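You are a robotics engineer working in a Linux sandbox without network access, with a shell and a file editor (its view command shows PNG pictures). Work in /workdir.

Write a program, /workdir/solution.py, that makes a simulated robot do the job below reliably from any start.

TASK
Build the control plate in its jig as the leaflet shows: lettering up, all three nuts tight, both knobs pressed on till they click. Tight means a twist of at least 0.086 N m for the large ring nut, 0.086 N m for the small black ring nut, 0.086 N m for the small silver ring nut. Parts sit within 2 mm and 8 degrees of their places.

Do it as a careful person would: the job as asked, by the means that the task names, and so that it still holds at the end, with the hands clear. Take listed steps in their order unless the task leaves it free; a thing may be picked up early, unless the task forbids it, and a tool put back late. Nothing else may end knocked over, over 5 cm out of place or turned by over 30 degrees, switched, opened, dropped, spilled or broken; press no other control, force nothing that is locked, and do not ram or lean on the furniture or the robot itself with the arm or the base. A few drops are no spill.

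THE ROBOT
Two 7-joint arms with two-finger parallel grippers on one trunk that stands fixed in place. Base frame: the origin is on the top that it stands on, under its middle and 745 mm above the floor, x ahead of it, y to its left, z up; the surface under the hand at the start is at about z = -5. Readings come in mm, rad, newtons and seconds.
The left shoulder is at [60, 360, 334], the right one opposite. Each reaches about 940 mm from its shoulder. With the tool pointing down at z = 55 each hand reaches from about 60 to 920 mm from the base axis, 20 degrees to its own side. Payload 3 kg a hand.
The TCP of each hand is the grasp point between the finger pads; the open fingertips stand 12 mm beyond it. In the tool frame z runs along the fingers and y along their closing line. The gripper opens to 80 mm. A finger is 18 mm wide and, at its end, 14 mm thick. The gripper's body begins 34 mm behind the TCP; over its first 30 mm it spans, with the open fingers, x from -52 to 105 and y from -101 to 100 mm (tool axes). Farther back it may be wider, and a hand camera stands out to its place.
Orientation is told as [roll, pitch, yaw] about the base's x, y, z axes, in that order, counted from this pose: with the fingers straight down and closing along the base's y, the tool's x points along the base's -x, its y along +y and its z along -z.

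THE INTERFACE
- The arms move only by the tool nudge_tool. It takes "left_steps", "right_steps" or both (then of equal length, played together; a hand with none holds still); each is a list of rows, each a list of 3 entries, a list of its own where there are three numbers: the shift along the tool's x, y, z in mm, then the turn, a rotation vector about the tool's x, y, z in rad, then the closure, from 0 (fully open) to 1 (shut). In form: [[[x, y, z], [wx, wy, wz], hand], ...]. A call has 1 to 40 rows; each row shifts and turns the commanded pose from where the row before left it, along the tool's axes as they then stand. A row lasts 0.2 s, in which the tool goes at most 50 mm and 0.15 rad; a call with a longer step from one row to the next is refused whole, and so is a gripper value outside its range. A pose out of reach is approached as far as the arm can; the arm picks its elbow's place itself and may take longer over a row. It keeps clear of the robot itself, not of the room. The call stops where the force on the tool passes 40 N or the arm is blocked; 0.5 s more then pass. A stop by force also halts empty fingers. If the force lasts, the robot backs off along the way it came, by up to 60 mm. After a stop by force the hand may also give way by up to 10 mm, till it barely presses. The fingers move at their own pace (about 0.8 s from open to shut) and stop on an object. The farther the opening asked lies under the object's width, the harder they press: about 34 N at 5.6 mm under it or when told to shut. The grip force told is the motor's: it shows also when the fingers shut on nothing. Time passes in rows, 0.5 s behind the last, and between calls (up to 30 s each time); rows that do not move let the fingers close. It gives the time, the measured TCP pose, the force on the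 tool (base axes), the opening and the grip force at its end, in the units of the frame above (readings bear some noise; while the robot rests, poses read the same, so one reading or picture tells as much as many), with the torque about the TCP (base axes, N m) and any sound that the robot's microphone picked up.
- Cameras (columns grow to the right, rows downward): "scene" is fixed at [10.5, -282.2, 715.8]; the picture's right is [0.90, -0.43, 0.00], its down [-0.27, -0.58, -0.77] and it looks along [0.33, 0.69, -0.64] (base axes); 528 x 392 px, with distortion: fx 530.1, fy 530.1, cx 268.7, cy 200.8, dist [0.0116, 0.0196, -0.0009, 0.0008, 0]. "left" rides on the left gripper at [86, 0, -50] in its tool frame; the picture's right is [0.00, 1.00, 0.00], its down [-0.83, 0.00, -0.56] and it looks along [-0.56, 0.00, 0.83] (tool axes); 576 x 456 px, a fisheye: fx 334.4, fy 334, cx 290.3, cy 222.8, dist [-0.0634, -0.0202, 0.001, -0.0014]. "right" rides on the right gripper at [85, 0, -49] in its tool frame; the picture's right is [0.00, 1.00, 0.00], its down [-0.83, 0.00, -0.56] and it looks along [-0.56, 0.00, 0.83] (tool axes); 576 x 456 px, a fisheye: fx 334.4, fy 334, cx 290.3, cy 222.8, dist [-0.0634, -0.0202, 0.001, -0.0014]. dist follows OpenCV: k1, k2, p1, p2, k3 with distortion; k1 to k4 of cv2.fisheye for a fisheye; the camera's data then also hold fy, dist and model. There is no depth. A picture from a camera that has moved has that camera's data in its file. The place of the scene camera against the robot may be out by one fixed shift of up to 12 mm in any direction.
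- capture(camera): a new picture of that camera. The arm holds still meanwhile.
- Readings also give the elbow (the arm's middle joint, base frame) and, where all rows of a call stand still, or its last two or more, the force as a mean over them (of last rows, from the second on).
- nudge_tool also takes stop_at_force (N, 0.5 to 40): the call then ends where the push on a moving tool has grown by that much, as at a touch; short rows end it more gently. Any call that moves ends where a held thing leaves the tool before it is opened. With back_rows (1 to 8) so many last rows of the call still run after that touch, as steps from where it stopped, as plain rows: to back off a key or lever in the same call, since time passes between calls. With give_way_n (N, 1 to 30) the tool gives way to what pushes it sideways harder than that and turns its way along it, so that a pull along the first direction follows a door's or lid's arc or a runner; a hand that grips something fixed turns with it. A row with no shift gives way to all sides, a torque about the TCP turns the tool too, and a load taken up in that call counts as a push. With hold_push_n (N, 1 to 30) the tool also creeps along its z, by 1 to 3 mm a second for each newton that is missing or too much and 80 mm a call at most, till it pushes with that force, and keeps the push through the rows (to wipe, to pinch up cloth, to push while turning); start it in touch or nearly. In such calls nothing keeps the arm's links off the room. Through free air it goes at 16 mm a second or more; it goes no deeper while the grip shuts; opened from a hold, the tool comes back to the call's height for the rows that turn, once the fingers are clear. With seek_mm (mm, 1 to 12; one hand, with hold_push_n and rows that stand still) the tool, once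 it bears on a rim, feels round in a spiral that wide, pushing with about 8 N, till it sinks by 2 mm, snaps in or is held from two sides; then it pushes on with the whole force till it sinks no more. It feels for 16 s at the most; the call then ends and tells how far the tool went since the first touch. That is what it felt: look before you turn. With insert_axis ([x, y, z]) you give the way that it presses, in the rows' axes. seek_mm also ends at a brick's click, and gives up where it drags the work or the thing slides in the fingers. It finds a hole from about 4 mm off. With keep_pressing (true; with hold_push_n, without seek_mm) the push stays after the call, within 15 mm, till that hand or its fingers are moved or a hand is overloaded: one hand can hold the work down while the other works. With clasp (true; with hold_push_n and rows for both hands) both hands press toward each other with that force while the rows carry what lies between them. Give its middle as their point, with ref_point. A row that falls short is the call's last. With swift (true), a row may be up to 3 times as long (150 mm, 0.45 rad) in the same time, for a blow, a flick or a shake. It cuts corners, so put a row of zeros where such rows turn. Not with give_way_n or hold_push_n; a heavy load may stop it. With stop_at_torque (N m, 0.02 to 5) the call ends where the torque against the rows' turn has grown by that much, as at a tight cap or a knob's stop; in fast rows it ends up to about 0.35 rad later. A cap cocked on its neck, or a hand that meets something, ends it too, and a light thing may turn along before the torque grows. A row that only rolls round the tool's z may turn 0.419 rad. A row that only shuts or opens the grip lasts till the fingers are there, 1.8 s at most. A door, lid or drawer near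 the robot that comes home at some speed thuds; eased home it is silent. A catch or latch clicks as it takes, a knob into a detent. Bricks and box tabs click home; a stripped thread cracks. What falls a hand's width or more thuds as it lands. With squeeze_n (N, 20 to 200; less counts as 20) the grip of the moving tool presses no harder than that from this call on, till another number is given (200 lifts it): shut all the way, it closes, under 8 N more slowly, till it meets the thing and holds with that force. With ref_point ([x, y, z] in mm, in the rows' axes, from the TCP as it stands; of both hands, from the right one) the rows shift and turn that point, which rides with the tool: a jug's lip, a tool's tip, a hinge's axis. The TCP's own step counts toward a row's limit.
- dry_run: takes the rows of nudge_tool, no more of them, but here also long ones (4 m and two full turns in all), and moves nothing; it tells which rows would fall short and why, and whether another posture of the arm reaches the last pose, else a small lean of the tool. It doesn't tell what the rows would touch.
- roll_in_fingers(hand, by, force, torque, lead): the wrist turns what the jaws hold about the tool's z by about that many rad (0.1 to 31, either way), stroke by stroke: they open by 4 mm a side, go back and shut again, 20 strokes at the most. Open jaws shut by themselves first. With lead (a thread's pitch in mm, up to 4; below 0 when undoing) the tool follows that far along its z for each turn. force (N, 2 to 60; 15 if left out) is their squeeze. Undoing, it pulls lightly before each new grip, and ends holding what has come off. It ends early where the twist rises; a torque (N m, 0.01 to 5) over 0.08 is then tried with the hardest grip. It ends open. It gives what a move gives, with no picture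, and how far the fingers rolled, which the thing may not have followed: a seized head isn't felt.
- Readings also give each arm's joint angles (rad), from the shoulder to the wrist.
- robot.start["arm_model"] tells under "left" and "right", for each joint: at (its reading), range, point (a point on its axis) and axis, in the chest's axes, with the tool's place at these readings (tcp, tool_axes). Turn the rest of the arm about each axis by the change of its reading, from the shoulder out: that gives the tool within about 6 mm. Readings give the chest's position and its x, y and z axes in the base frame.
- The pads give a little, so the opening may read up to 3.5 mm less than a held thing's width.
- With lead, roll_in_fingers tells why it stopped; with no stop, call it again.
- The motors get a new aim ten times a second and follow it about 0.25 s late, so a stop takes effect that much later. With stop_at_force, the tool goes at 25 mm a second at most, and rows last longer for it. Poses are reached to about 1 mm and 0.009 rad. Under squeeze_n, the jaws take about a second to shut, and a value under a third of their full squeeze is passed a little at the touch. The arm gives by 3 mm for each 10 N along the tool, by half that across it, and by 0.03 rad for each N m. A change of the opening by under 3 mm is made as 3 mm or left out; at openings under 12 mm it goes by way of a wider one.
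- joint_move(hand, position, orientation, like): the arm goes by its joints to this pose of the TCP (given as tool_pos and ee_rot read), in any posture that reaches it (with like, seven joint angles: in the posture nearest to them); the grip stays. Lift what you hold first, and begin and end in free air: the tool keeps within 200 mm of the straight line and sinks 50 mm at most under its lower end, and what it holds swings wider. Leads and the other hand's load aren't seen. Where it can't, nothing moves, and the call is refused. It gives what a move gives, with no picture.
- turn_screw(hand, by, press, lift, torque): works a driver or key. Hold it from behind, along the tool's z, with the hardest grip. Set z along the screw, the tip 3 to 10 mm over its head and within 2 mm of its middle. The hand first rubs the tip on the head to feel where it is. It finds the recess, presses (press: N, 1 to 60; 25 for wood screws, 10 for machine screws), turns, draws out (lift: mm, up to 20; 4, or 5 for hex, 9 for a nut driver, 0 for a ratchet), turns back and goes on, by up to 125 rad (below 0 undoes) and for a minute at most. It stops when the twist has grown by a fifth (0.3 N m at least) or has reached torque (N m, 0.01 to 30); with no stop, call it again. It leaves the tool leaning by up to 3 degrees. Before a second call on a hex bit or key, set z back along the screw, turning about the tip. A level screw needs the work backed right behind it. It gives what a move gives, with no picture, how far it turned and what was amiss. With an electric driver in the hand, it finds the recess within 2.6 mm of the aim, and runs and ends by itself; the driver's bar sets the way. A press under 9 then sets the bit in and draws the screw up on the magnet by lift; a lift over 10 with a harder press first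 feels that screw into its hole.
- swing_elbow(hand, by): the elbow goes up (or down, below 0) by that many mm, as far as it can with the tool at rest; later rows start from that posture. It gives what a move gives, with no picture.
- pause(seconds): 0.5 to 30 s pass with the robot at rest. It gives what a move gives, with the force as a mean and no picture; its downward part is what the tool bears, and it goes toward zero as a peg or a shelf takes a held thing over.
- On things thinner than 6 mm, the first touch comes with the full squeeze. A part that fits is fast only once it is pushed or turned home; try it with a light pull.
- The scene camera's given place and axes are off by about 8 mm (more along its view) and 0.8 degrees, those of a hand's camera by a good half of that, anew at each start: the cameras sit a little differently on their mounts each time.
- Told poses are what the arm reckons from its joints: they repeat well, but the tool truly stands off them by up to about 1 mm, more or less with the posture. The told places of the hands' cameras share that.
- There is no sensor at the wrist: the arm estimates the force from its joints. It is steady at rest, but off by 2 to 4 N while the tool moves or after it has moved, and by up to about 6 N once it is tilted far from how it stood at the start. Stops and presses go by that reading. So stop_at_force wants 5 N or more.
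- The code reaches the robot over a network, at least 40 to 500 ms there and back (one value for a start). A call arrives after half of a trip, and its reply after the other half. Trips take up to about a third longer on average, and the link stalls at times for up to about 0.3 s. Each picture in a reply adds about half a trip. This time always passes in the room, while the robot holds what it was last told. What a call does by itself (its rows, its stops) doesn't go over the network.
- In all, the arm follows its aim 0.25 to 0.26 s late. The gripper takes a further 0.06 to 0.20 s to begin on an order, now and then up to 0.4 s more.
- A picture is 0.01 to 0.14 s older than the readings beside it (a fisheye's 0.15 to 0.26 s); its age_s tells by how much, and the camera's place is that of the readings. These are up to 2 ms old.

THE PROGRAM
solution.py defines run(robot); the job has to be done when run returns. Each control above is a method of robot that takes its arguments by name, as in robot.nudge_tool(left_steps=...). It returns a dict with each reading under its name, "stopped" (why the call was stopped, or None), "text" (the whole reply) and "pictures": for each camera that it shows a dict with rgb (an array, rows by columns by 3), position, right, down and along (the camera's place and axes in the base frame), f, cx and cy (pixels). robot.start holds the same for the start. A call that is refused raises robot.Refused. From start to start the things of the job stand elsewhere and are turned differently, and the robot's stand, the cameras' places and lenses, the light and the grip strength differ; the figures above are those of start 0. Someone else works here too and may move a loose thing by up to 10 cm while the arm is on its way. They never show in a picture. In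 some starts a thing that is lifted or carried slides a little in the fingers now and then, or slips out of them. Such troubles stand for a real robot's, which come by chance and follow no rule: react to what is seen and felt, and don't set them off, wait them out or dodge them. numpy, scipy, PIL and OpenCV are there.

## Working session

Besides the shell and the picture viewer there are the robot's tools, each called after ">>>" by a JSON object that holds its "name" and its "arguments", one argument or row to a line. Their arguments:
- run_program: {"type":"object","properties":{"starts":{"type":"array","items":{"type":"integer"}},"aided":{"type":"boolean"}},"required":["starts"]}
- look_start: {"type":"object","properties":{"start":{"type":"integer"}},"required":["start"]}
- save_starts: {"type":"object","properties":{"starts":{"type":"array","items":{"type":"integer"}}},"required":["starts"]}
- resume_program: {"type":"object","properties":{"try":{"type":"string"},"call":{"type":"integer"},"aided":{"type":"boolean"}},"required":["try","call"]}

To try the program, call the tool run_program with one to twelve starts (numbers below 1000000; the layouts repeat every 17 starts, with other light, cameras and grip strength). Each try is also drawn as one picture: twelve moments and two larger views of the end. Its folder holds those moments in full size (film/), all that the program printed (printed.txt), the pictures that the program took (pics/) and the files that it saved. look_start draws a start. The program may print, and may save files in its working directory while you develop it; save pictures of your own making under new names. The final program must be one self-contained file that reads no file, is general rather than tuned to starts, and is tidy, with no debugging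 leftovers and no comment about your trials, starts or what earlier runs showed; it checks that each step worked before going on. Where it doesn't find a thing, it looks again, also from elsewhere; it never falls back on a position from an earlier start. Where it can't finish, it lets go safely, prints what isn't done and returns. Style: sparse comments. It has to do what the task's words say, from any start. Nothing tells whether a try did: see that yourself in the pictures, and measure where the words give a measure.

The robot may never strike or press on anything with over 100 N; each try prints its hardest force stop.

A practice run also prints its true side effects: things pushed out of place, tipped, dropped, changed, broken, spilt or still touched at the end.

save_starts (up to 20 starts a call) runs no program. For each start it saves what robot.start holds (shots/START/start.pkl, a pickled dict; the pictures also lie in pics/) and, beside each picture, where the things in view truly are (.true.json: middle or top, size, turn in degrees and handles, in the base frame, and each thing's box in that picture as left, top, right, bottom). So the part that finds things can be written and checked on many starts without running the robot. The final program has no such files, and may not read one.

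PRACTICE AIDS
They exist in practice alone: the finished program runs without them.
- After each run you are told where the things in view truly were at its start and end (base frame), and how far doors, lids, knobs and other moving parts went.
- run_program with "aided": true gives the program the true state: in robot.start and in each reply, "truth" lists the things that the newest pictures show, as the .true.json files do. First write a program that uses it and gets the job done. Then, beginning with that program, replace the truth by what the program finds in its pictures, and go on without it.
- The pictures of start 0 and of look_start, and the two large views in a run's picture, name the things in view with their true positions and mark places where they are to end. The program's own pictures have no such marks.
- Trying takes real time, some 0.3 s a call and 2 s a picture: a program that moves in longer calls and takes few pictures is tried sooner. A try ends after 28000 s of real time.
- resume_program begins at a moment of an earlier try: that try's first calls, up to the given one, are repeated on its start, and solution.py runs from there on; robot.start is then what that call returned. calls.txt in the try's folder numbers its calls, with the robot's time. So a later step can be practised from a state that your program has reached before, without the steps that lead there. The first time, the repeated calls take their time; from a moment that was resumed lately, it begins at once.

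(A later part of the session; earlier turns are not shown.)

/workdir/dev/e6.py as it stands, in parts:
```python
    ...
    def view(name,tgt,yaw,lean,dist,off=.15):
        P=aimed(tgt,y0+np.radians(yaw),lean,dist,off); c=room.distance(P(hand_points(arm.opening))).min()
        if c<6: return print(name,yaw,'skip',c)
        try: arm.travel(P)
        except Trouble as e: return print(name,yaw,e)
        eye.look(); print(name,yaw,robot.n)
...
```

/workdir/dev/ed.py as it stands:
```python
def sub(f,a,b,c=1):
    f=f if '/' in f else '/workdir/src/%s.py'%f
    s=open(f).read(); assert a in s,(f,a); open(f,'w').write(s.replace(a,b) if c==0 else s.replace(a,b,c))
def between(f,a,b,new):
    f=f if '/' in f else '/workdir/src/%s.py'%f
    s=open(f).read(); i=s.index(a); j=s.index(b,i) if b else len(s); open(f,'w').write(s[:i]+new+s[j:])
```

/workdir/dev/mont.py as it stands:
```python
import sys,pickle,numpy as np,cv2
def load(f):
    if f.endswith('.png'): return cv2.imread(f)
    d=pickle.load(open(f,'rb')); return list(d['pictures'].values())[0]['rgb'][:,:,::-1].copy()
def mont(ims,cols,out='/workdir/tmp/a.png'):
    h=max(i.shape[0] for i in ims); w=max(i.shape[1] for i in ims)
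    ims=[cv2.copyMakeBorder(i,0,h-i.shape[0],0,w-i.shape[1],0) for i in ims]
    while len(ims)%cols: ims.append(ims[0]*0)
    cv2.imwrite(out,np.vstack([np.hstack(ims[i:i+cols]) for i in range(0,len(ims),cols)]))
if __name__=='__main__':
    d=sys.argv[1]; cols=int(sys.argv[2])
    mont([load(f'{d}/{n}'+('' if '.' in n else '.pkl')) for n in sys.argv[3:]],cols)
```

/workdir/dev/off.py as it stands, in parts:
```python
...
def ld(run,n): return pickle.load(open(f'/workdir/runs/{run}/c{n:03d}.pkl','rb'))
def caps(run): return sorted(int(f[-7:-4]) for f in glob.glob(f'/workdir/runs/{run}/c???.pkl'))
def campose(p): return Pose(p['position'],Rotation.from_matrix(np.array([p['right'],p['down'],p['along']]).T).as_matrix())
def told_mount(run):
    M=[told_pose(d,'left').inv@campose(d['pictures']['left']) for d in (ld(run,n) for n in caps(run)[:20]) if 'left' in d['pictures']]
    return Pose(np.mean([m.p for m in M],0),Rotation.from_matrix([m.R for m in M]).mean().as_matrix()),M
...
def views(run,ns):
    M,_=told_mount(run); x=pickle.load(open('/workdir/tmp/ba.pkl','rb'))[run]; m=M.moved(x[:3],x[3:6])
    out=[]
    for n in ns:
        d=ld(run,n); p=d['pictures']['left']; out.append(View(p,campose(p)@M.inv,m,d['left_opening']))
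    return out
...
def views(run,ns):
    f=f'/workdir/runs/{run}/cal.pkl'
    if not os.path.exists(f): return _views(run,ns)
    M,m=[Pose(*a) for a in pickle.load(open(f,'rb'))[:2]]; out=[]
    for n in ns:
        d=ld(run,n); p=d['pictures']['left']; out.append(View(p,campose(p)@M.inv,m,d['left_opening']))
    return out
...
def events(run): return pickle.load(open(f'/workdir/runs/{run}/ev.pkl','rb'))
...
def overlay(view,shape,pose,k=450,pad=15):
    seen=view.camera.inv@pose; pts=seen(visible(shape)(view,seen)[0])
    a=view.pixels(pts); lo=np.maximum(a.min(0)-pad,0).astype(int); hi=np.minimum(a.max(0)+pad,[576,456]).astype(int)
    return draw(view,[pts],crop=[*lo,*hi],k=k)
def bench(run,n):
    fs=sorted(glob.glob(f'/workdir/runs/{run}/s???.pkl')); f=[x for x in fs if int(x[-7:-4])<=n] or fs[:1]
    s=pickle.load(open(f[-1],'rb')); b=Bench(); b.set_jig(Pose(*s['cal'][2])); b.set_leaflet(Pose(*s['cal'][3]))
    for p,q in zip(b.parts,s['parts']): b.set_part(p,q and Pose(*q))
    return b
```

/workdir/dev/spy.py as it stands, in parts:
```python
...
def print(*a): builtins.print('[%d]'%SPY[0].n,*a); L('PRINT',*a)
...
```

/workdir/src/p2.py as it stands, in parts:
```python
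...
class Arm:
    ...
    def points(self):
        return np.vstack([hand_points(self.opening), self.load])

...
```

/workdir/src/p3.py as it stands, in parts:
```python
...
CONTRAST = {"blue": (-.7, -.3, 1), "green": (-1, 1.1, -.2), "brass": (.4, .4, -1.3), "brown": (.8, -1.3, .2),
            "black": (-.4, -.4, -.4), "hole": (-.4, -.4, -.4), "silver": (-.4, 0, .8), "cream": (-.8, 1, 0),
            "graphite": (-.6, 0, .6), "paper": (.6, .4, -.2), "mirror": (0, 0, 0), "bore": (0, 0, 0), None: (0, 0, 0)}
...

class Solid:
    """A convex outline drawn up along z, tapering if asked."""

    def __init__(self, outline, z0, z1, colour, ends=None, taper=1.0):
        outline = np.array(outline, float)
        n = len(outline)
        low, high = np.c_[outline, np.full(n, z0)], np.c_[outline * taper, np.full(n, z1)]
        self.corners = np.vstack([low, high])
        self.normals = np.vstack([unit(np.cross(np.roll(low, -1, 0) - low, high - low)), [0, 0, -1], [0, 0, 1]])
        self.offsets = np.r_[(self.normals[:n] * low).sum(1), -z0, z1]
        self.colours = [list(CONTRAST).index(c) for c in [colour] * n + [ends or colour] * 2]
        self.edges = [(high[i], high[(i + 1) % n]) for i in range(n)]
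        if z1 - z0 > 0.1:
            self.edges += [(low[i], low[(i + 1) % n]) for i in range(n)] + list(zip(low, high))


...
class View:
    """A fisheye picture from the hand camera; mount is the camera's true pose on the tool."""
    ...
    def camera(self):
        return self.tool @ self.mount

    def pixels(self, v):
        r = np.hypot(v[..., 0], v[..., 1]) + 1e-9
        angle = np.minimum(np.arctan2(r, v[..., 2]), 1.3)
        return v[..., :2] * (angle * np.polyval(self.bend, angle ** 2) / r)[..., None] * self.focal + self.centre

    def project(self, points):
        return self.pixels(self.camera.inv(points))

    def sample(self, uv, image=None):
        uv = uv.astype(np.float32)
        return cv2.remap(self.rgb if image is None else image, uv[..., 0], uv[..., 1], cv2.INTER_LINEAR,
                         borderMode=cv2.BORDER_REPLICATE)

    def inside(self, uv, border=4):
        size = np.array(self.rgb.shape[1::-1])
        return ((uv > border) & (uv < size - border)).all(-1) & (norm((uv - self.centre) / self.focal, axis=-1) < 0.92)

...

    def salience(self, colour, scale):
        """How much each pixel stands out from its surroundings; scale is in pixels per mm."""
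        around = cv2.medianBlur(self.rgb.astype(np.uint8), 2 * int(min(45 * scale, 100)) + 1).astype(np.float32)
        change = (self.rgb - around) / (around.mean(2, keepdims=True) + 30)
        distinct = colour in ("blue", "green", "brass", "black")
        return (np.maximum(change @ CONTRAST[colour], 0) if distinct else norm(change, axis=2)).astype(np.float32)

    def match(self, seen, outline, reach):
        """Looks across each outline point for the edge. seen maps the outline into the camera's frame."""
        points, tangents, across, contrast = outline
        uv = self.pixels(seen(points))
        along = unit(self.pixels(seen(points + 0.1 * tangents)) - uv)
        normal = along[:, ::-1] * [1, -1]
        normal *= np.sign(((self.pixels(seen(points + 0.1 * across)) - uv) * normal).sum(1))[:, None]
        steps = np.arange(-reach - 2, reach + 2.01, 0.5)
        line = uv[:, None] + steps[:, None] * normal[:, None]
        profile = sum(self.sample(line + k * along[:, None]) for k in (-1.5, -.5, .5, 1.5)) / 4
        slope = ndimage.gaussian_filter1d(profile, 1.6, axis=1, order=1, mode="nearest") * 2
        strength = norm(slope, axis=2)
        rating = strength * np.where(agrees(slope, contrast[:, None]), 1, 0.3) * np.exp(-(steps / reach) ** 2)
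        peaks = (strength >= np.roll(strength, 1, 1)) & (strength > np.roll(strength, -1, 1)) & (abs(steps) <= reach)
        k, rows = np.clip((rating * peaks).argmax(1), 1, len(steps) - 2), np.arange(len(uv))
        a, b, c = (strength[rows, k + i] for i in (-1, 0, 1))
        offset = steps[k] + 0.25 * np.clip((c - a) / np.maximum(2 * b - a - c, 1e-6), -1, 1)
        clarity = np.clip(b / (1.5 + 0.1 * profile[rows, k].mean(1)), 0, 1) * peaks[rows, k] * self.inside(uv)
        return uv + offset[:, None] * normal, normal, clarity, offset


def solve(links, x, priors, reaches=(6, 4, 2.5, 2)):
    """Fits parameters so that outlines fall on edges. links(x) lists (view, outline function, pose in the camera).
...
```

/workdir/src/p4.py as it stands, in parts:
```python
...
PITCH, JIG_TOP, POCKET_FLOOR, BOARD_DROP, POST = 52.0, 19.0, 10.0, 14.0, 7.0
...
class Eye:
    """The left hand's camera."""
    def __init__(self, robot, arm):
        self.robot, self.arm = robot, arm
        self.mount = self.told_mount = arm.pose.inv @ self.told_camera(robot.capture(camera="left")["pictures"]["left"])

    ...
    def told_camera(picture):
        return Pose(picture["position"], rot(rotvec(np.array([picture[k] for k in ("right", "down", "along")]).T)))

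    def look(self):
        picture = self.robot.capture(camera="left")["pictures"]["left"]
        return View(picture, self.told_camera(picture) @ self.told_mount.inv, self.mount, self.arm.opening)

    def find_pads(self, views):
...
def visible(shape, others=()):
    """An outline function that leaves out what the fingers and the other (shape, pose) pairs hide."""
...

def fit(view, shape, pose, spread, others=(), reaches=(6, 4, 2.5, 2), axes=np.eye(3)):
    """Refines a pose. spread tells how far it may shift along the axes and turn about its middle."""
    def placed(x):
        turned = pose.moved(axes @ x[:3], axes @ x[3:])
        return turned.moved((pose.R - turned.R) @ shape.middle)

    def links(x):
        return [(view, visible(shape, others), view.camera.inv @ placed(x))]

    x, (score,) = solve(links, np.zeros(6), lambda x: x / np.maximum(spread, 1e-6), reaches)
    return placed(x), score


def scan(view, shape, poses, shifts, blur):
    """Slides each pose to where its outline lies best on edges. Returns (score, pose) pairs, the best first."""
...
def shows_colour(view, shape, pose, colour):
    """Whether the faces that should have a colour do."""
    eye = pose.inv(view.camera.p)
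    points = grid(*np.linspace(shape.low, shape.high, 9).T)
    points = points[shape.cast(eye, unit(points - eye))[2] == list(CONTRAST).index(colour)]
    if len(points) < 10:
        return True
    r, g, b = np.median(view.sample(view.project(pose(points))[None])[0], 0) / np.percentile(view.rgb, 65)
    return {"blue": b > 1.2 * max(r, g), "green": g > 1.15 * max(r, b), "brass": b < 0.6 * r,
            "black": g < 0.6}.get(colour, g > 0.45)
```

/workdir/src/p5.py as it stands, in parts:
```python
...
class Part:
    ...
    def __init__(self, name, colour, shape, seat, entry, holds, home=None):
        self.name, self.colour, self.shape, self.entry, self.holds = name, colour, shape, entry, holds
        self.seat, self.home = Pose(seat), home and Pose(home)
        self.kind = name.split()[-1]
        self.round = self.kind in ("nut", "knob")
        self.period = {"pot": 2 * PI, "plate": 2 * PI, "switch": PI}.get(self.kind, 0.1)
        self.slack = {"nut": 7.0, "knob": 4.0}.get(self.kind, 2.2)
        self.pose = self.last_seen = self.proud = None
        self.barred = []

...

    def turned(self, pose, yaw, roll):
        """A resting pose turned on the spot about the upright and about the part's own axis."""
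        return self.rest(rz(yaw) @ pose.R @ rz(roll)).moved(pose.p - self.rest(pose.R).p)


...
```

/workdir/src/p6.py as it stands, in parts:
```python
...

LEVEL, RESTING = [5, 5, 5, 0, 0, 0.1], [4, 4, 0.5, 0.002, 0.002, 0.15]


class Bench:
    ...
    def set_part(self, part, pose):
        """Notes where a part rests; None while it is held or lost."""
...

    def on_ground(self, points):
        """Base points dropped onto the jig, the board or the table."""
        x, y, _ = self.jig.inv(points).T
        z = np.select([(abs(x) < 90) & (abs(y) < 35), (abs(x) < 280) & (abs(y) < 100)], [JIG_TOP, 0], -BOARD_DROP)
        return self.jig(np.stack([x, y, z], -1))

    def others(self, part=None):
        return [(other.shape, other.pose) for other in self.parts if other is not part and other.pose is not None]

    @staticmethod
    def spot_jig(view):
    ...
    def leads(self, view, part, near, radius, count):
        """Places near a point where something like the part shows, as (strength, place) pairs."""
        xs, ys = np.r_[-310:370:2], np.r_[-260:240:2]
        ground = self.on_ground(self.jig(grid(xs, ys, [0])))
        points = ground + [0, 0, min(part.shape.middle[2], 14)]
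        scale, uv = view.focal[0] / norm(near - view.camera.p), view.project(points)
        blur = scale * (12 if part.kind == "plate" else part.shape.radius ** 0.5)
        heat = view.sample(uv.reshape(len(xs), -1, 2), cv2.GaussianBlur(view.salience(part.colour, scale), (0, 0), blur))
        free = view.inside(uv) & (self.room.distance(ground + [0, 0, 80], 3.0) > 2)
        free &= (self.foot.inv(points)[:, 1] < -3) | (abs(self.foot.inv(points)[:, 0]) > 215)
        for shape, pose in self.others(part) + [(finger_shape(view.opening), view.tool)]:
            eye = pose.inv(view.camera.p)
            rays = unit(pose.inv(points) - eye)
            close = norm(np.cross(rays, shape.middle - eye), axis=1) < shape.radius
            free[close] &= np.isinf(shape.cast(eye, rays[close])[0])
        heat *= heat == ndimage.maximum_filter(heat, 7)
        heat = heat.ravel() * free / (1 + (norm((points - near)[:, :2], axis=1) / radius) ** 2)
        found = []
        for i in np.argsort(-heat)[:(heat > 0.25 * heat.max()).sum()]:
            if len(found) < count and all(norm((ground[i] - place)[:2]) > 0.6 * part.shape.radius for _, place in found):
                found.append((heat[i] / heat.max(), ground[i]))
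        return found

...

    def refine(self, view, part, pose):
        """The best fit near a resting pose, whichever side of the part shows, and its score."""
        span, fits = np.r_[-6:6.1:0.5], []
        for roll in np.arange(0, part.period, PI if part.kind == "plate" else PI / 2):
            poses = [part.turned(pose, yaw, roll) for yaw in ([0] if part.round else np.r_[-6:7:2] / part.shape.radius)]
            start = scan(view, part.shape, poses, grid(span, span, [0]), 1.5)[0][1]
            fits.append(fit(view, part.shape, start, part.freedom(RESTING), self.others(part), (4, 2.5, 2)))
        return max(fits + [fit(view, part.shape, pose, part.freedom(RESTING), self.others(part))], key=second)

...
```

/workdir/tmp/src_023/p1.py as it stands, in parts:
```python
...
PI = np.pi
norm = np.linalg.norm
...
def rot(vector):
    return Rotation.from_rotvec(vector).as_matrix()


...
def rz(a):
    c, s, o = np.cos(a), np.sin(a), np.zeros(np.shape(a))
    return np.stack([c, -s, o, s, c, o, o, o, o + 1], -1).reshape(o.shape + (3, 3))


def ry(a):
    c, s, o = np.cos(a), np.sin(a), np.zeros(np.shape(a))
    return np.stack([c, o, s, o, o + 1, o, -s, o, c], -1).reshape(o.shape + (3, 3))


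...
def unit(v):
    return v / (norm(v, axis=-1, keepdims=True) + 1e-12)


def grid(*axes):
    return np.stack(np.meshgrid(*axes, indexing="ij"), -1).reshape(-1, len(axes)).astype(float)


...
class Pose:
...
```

```bash
cd /workdir && cp -r src tmp/src_026 && python3 - <<'E'
exec(open('dev/ed.py').read())
# ---- colour
sub('p3','''class Solid:''','''def tint(rgb, colour):
    """How far white-balanced colours lean toward one colour; None if that one has no telling hue."""
    r, g, b = np.moveaxis(rgb / (rgb.mean(-1, keepdims=True) + 20), -1, 0)
    return {"blue": b - np.maximum(r, g) - 0.08, "green": g - np.maximum(r, b) - 0.08,
            "brass": np.minimum(r, g) - b - 0.27}.get(colour)


class Solid:''')
between('p3','    def salience(','    def match(','''    def salience(self, colour, radius):
        """How much each pixel hints at a thing of that colour and radius in pixels."""
        heat = tint(self.rgb, colour)
        if heat is None:
            around = cv2.medianBlur(self.rgb.clip(0, 255).astype(np.uint8), 2 * int(min(2 * radius, 100)) + 1)
            change = (self.rgb - around) / (around.mean(2, keepdims=True) + 30)
            heat = change @ CONTRAST[colour] if colour == "black" else norm(change, axis=2)
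        return heat.clip(0).astype(np.float32)

''')
sub('p4','''        self.robot, self.arm = robot, arm
        self.mount''','''        self.robot, self.arm, self.gain = robot, arm, np.ones(3, np.float32)
        self.mount''')
sub('p4','''        return View(picture, self.told_camera(picture) @ self.told_mount.inv, self.mount, self.arm.opening)
''','''        view = View(picture, self.told_camera(picture) @ self.told_mount.inv, self.mount, self.arm.opening)
        view.rgb *= self.gain
        return view

    def balance(self, view, jig):
        """Takes the jig's top for white."""
        white = np.median(view.sample(view.project(jig(grid([-78, -26, 26, 78], [-25, 25], [JIG_TOP])))[None])[0], 0)
        view.rgb *= white.mean() / white
        self.gain *= white.mean() / white
''')
s=open('src/p4.py').read(); i=s.index('    r, g, b = np.median(view.sample')
s=s[:i]+'''    rgb = np.median(view.sample(view.project(pose(points))[None])[0], 0)
    if colour in ("blue", "green"):
        return tint(rgb, colour) > 0
    light = rgb[1] / np.percentile(view.rgb, 65)
    return light < 0.6 if colour == "black" else light > 0.45
'''
open('src/p4.py','w').write(s)
sub('p4','''def fit(view, shape, pose, spread, others=(), reaches=(6, 4, 2.5, 2), axes=np.eye(3)):''','''def fit(view, shape, pose, spread, others=(), reaches=(6, 4, 2.5, 2), axes=np.eye(3), more_views=()):''')
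sub('p4','''        return [(view, visible(shape, others), view.camera.inv @ placed(x))]

    x, (score,) = solve(links, np.zeros(6), lambda x: x / np.maximum(spread, 1e-6), reaches)
    return placed(x), score''','''        return [(v, visible(shape, others), v.camera.inv @ placed(x)) for v in (view, *more_views)]

    x, scores = solve(links, np.zeros(6), lambda x: x / np.maximum(spread, 1e-6), reaches)
    return placed(x), np.mean(scores)''')
sub('p6','view.salience(part.colour, scale)','view.salience(part.colour, scale * part.shape.high[0])')
between('p6','    def on_ground(','    def others(','''    def on_ground(self, points):
        """Points dropped onto whatever broad thing lies under them."""
        z = np.full(np.shape(points)[:-1], -np.inf)
        for name in set(GROUNDS) & set(self.room.boxes):
            centre, axes, half = self.room.boxes[name]
            over = (np.abs((points - centre) @ axes) < half)[..., :2].all(-1)
            z = np.where(over, np.maximum(z, centre[2] + half[2]), z)
        return np.concatenate([points[..., :2], z[..., None]], -1)

''')
sub('p6','''LEVEL, RESTING = [5, 5, 5, 0, 0, 0.1], [4, 4, 0.5, 0.002, 0.002, 0.15]
''','''LEVEL, RESTING, FREE = [5, 5, 5, 0, 0, 0.1], [4, 4, 0.5, 0.002, 0.002, 0.15], [6, 6, 6, 0.3, 0.3, 0.3]
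GROUNDS = ["table", "board", "jig", ("plate", "body")]
''')
sub('p6','''    def refine(self''','''    def resolve(self, view, other, part, near):
        """The pose near a point that suits two pictures best, however the part leans, and its score."""
        shape, step = part.shape, 0.4 * part.shape.radius ** 0.5
        span, ray = np.r_[-5:6] * step, unit(near - view.camera.p)
        poses = [Pose(near - R @ shape.middle, R) for R in part.attitudes()]
        found = scan(view, shape, poses, grid(span, span, [0]) @ view.camera.R.T, 1.4 * step)
        poses = [fit(view, shape, pose, FREE, (), (3 * step, 4, 2.5))[0] for _, pose in found[:25]]
        found = scan(other, shape, poses, np.outer(np.r_[-40:25], ray), 2.5)
        return max((fit(view, shape, pose, FREE, self.others(part), more_views=[other]) for _, pose in found[:6]), key=second)

    def refine(self''')
sub('p5','''    def turned(self''','''    def attitudes(self):
        """All the ways that the part may lean."""
        if self.kind == "plate":
            return [rz(yaw) @ rot([a, b, 0]) for yaw, a, b in grid(np.r_[:2 * PI:0.14], [-.4, 0, .4], [-.3, 0, .3])]
        return [rz(yaw) @ ry(tilt) @ rz(roll) for tilt in np.r_[0.17:PI / (2 if self.kind == "nut" else 1):0.35]
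                for yaw in np.r_[:2 * PI:0.35 / np.sin(tilt)] for roll in np.r_[:self.period:PI / 4]]

    def turned(self''')
E
cat > dev/t6.py <<'E'
exec(open('/workdir/dev/off.py').read())
r='026_start30'; b=bench(r,90); p=b.parts[1]; b.set_part(p,None)
vs=views(r,[97,106,115]); w=views(r,[4])[0]
class E: gain=np.ones(3,np.float32)
Eye.balance(E,w,b.jig)
for v in vs: v.rgb*=E.gain
ims=[]
for a,c in ((0,1),(1,0),(2,1)):
    near=b.leads(vs[a],p,np.array([340,155,20.]),15,1)[0][1]+[0,0,14]
    t=time.time(); pose,s=b.resolve(vs[a],vs[c],p,near); print(near,pose(p.shape.middle),np.degrees(pose.tilt),s,time.time()-t)
    ims+=[overlay(vs[a],p.shape,pose,350),overlay(vs[c],p.shape,pose,350)]
mont(ims,6)
E
python3 dev/t6.py
```

```text
[316.724 169.969  20.111] [326.499 162.773  28.464] 162.62738919978744 0.44024178430037475 8.041847705841064
[322.201 140.203  20.111] [334.344 158.523  31.46 ] 166.37014555804407 0.39940197751932216 8.01793909072876
[316.724 169.969  20.111] [332.163 160.308  27.427] 179.37923865305027 0.4521788104153973 8.153175115585327
```

View /workdir/tmp/a.png

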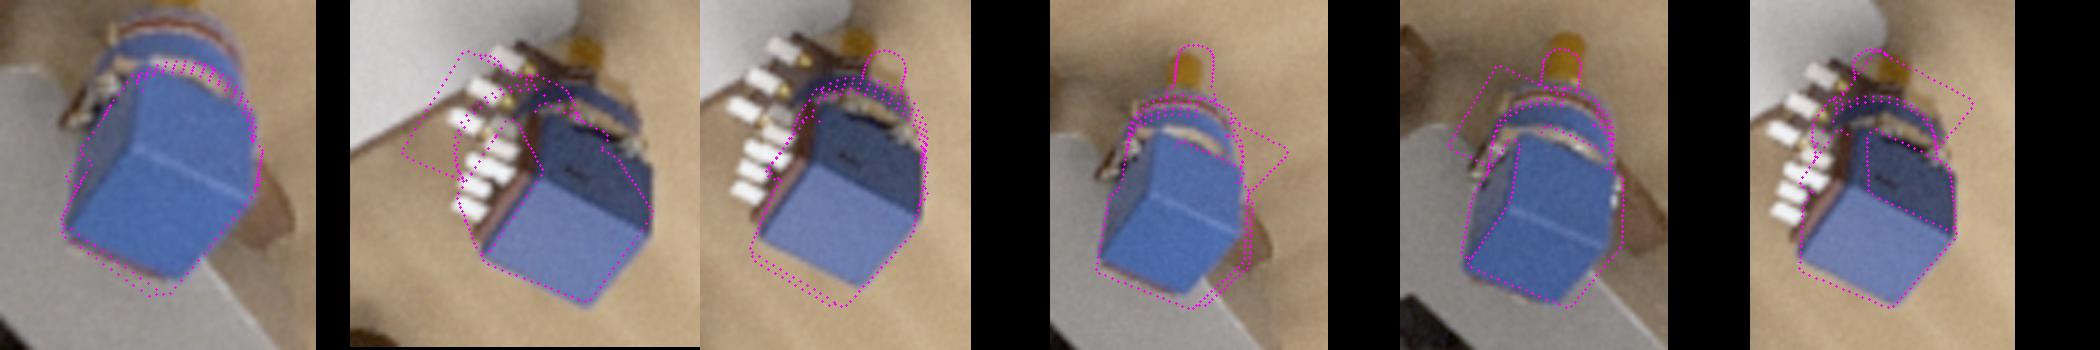

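```bash
cd /workdir && python3 - <<'E'
exec(open('dev/ed.py').read())
between('p6','    def resolve(','    def refine(','''    def resolve(self, views, part, near):
        """The pose near a point that suits two pictures best, however the part leans, and its score."""
        (view, other), shape, step = views, part.shape, 0.4 * part.shape.radius ** 0.5
        a, b = (unit((self.leads(v, part, near, 15, 1) or [(0, near)])[0][1] + part.stature - v.camera.p) for v in views)
        depth = np.linalg.lstsq(np.c_[a, -b], other.camera.p - view.camera.p, rcond=None)[0][0]
        middle = view.camera.p + a * np.clip(depth, *(norm(near - view.camera.p) + np.array([-45, 20])))
        poses, span = [Pose(middle - R @ shape.middle, R) for R in part.attitudes()], np.r_[-6:7] * step
        found = scan(view, shape, poses, grid(span, span, [0]) @ view.camera.R.T, 1.4 * step)
        poses = [fit(view, shape, pose, FREE, (), (3 * step, 4, 2.5))[0] for _, pose in found[:40]]
        poses = [pose for _, pose in scan(other, shape, poses, np.outer(np.r_[-25:26], a), 2.5)[:10]]
        for _ in range(3):
            pose, score = max((fit(view, shape, pose, FREE, self.others(part), (9, 6, 4, 2.5, 2), more_views=[other])
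                               for pose in poses), key=second)
            poses = [pose @ Pose(R=rz(roll)) for roll in np.r_[:part.period:PI / 6]]
        return pose, score

''')
sub('p6','points = ground + [0, 0, min(part.shape.middle[2], 14)]','points = ground + part.stature')
sub('p5','''        self.pose = self.last_seen''','''        self.stature = np.minimum(shape.middle, 12)
        self.pose = self.last_seen''')
E
sed -i 's/b.resolve(vs\[a\],vs\[c\],p,near)/b.resolve([vs[a],vs[c]],p,near)/' dev/t6.py; python3 dev/t6.py
```

```text
[316.724 169.969  20.111] [333.681 160.272  28.353] 172.80575975078472 0.6967525015477849 16.16342067718506
[322.3   138.206  20.111] [333.681 160.272  28.354] 172.80587652738112 0.6966297759108004 17.37204909324646
[316.724 169.969  20.111] [333.427 159.697  27.78 ] 172.8215325302055 0.6903155881011016 16.885531902313232
```

View /workdir/tmp/a.png

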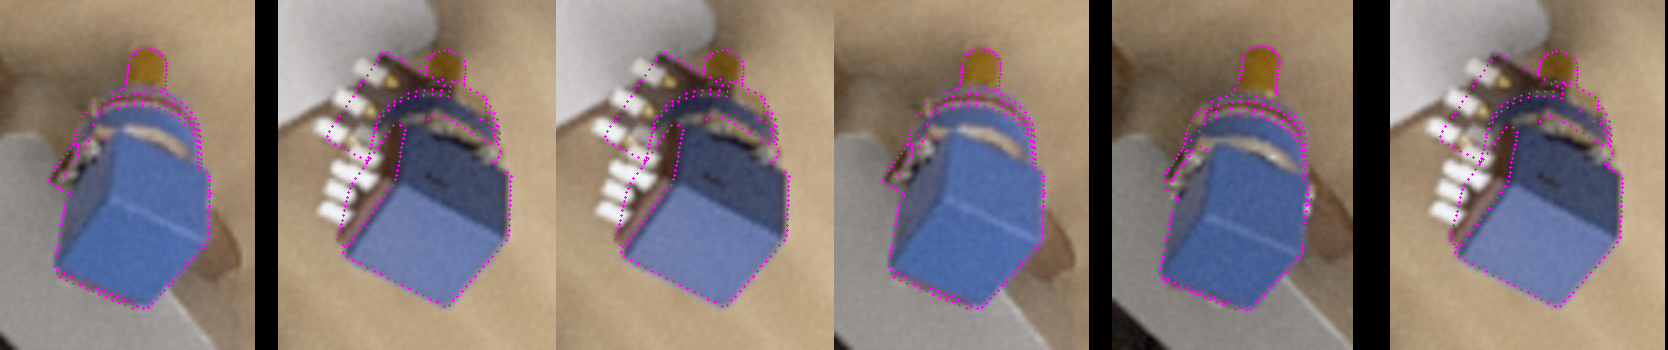

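```bash
cd /workdir && python3 - <<'E'
exec(open('/workdir/dev/off.py').read())
out={}
for r in sorted(os.listdir('runs')):
    if not os.path.exists(f'runs/{r}/ev.pkl'): continue
    for e in events(r):
        if e[0]=='seen' and e[5]: out.setdefault(e[2],[]).append('%.2f%s'%(e[4],'L' if Pose(*e[3]).tilt>1 else ''))
for k,v in out.items(): print(k,*v)
r='024_start12'; b=bench(r,400); s=pickle.load(open(sorted(glob.glob(f'runs/{r}/s???.pkl'))[0],'rb')); M,m=[Pose(*a) for a in s['cal'][:2]]
ims=[]
for n in caps(r):
    d=ld(r,n); pic=d['pictures']['left']; v=View(pic,campose(pic)@M.inv,m,d['left_opening'])
    for p in b.parts[4:]:
        h=b.jig@p.home; bb=bench(r,n); q={x.name:x for x in bb.parts}[p.name].pose
        if v.inside(v.project(h.p),30) and norm(h.p-v.camera.p)<200 and (q is None or norm(q.p-h.p)>10):
            pose,sc=b.refine(v,p,h); print(n,p.name,round(norm(h.p-v.camera.p)),round(sc,2),shows_colour(v,p.shape,pose,p.colour),(pose.p-h.p).round(1))
            if len(ims)<12 and sc>0.3: ims.append(overlay(v,p.shape,pose,220))
mont(ims,6)
E
```

```text
blue pot 0.72 0.73 0.80 0.78 0.69 0.76 0.73 0.78 0.64L 0.74L 0.77L 0.75L 0.75 0.76 0.77 0.72 0.79 0.79 0.68 0.71
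green pot 0.79 0.78 0.76 0.74 0.64L 0.57L 0.51L 0.59L 0.51L 0.75L 0.64L 0.77L 0.72L 0.75 0.78 0.65 0.74 0.81 0.75 0.80 0.79 0.74 0.69 0.71
toggle switch 0.79 0.80 0.59 0.54 0.68 0.75 0.80 0.62 0.78 0.60 0.74 0.52
plate 0.88 0.88 0.83 0.85 0.89 0.87
large nut 0.88 0.61 0.81
black nut 0.55L 0.88 0.88 0.88 0.87 0.88 0.77 0.75 0.81 0.69 0.76
silver nut 0.85 0.67 0.63 0.62 0.74 0.63
black knob 0.84 0.89 0.90
cream knob 0.67 0.61 0.66
9 large nut 99 0.37 True [0.2 5.6 0.2]
31 large nut 124 0.39 True [ 0.3  1.4 -0.3]
31 black nut 153 0.42 True [ 2.5  5.1 -0.1]
38 large nut 135 0.34 False [5.7 0.3 0. ]
38 black nut 152 0.42 True [ 5.9  5.7 -0.1]
53 large nut 123 0.4 True [ 0.6  1.4 -0.3]
53 black nut 153 0.41 True [ 2.8  5.1 -0.1]
60 large nut 141 0.09 False [-1.2 -1.   0. ]
60 black nut 150 0.35 True [ 1.  -0.9 -0. ]
141 large nut 105 0.37 True [-1.3 -1.8 -0.2]
141 black nut 105 0.36 True [-3.1  0.  -0.1]
166 large nut 199 0.43 True [ 6.   3.8 -0. ]
172 large nut 196 0.48 True [6.  3.  0.1]
188 large nut 187 0.47 True [-0.6  4.8  0. ]
200 large nut 181 0.49 True [5.2 1.7 0.1]
200 black nut 200 0.44 True [5.5 4.  0. ]
208 large nut 192 0.46 True [5.8 3.  0. ]
216 large nut 98 0.39 True [-0.7 -0.6 -0.3]
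216 black nut 118 0.42 False [ 1.2  5.7 -0.1]
216 silver nut 154 0.46 True [ 1.8  6.2 -0.2]
255 black nut 103 0.39 False [ 2.3  2.8 -0.1]
255 silver nut 128 0.38 True [ 1.9  3.3 -0.1]
255 black knob 115 0.2 False [-1.4  3.5 -0.1]
```

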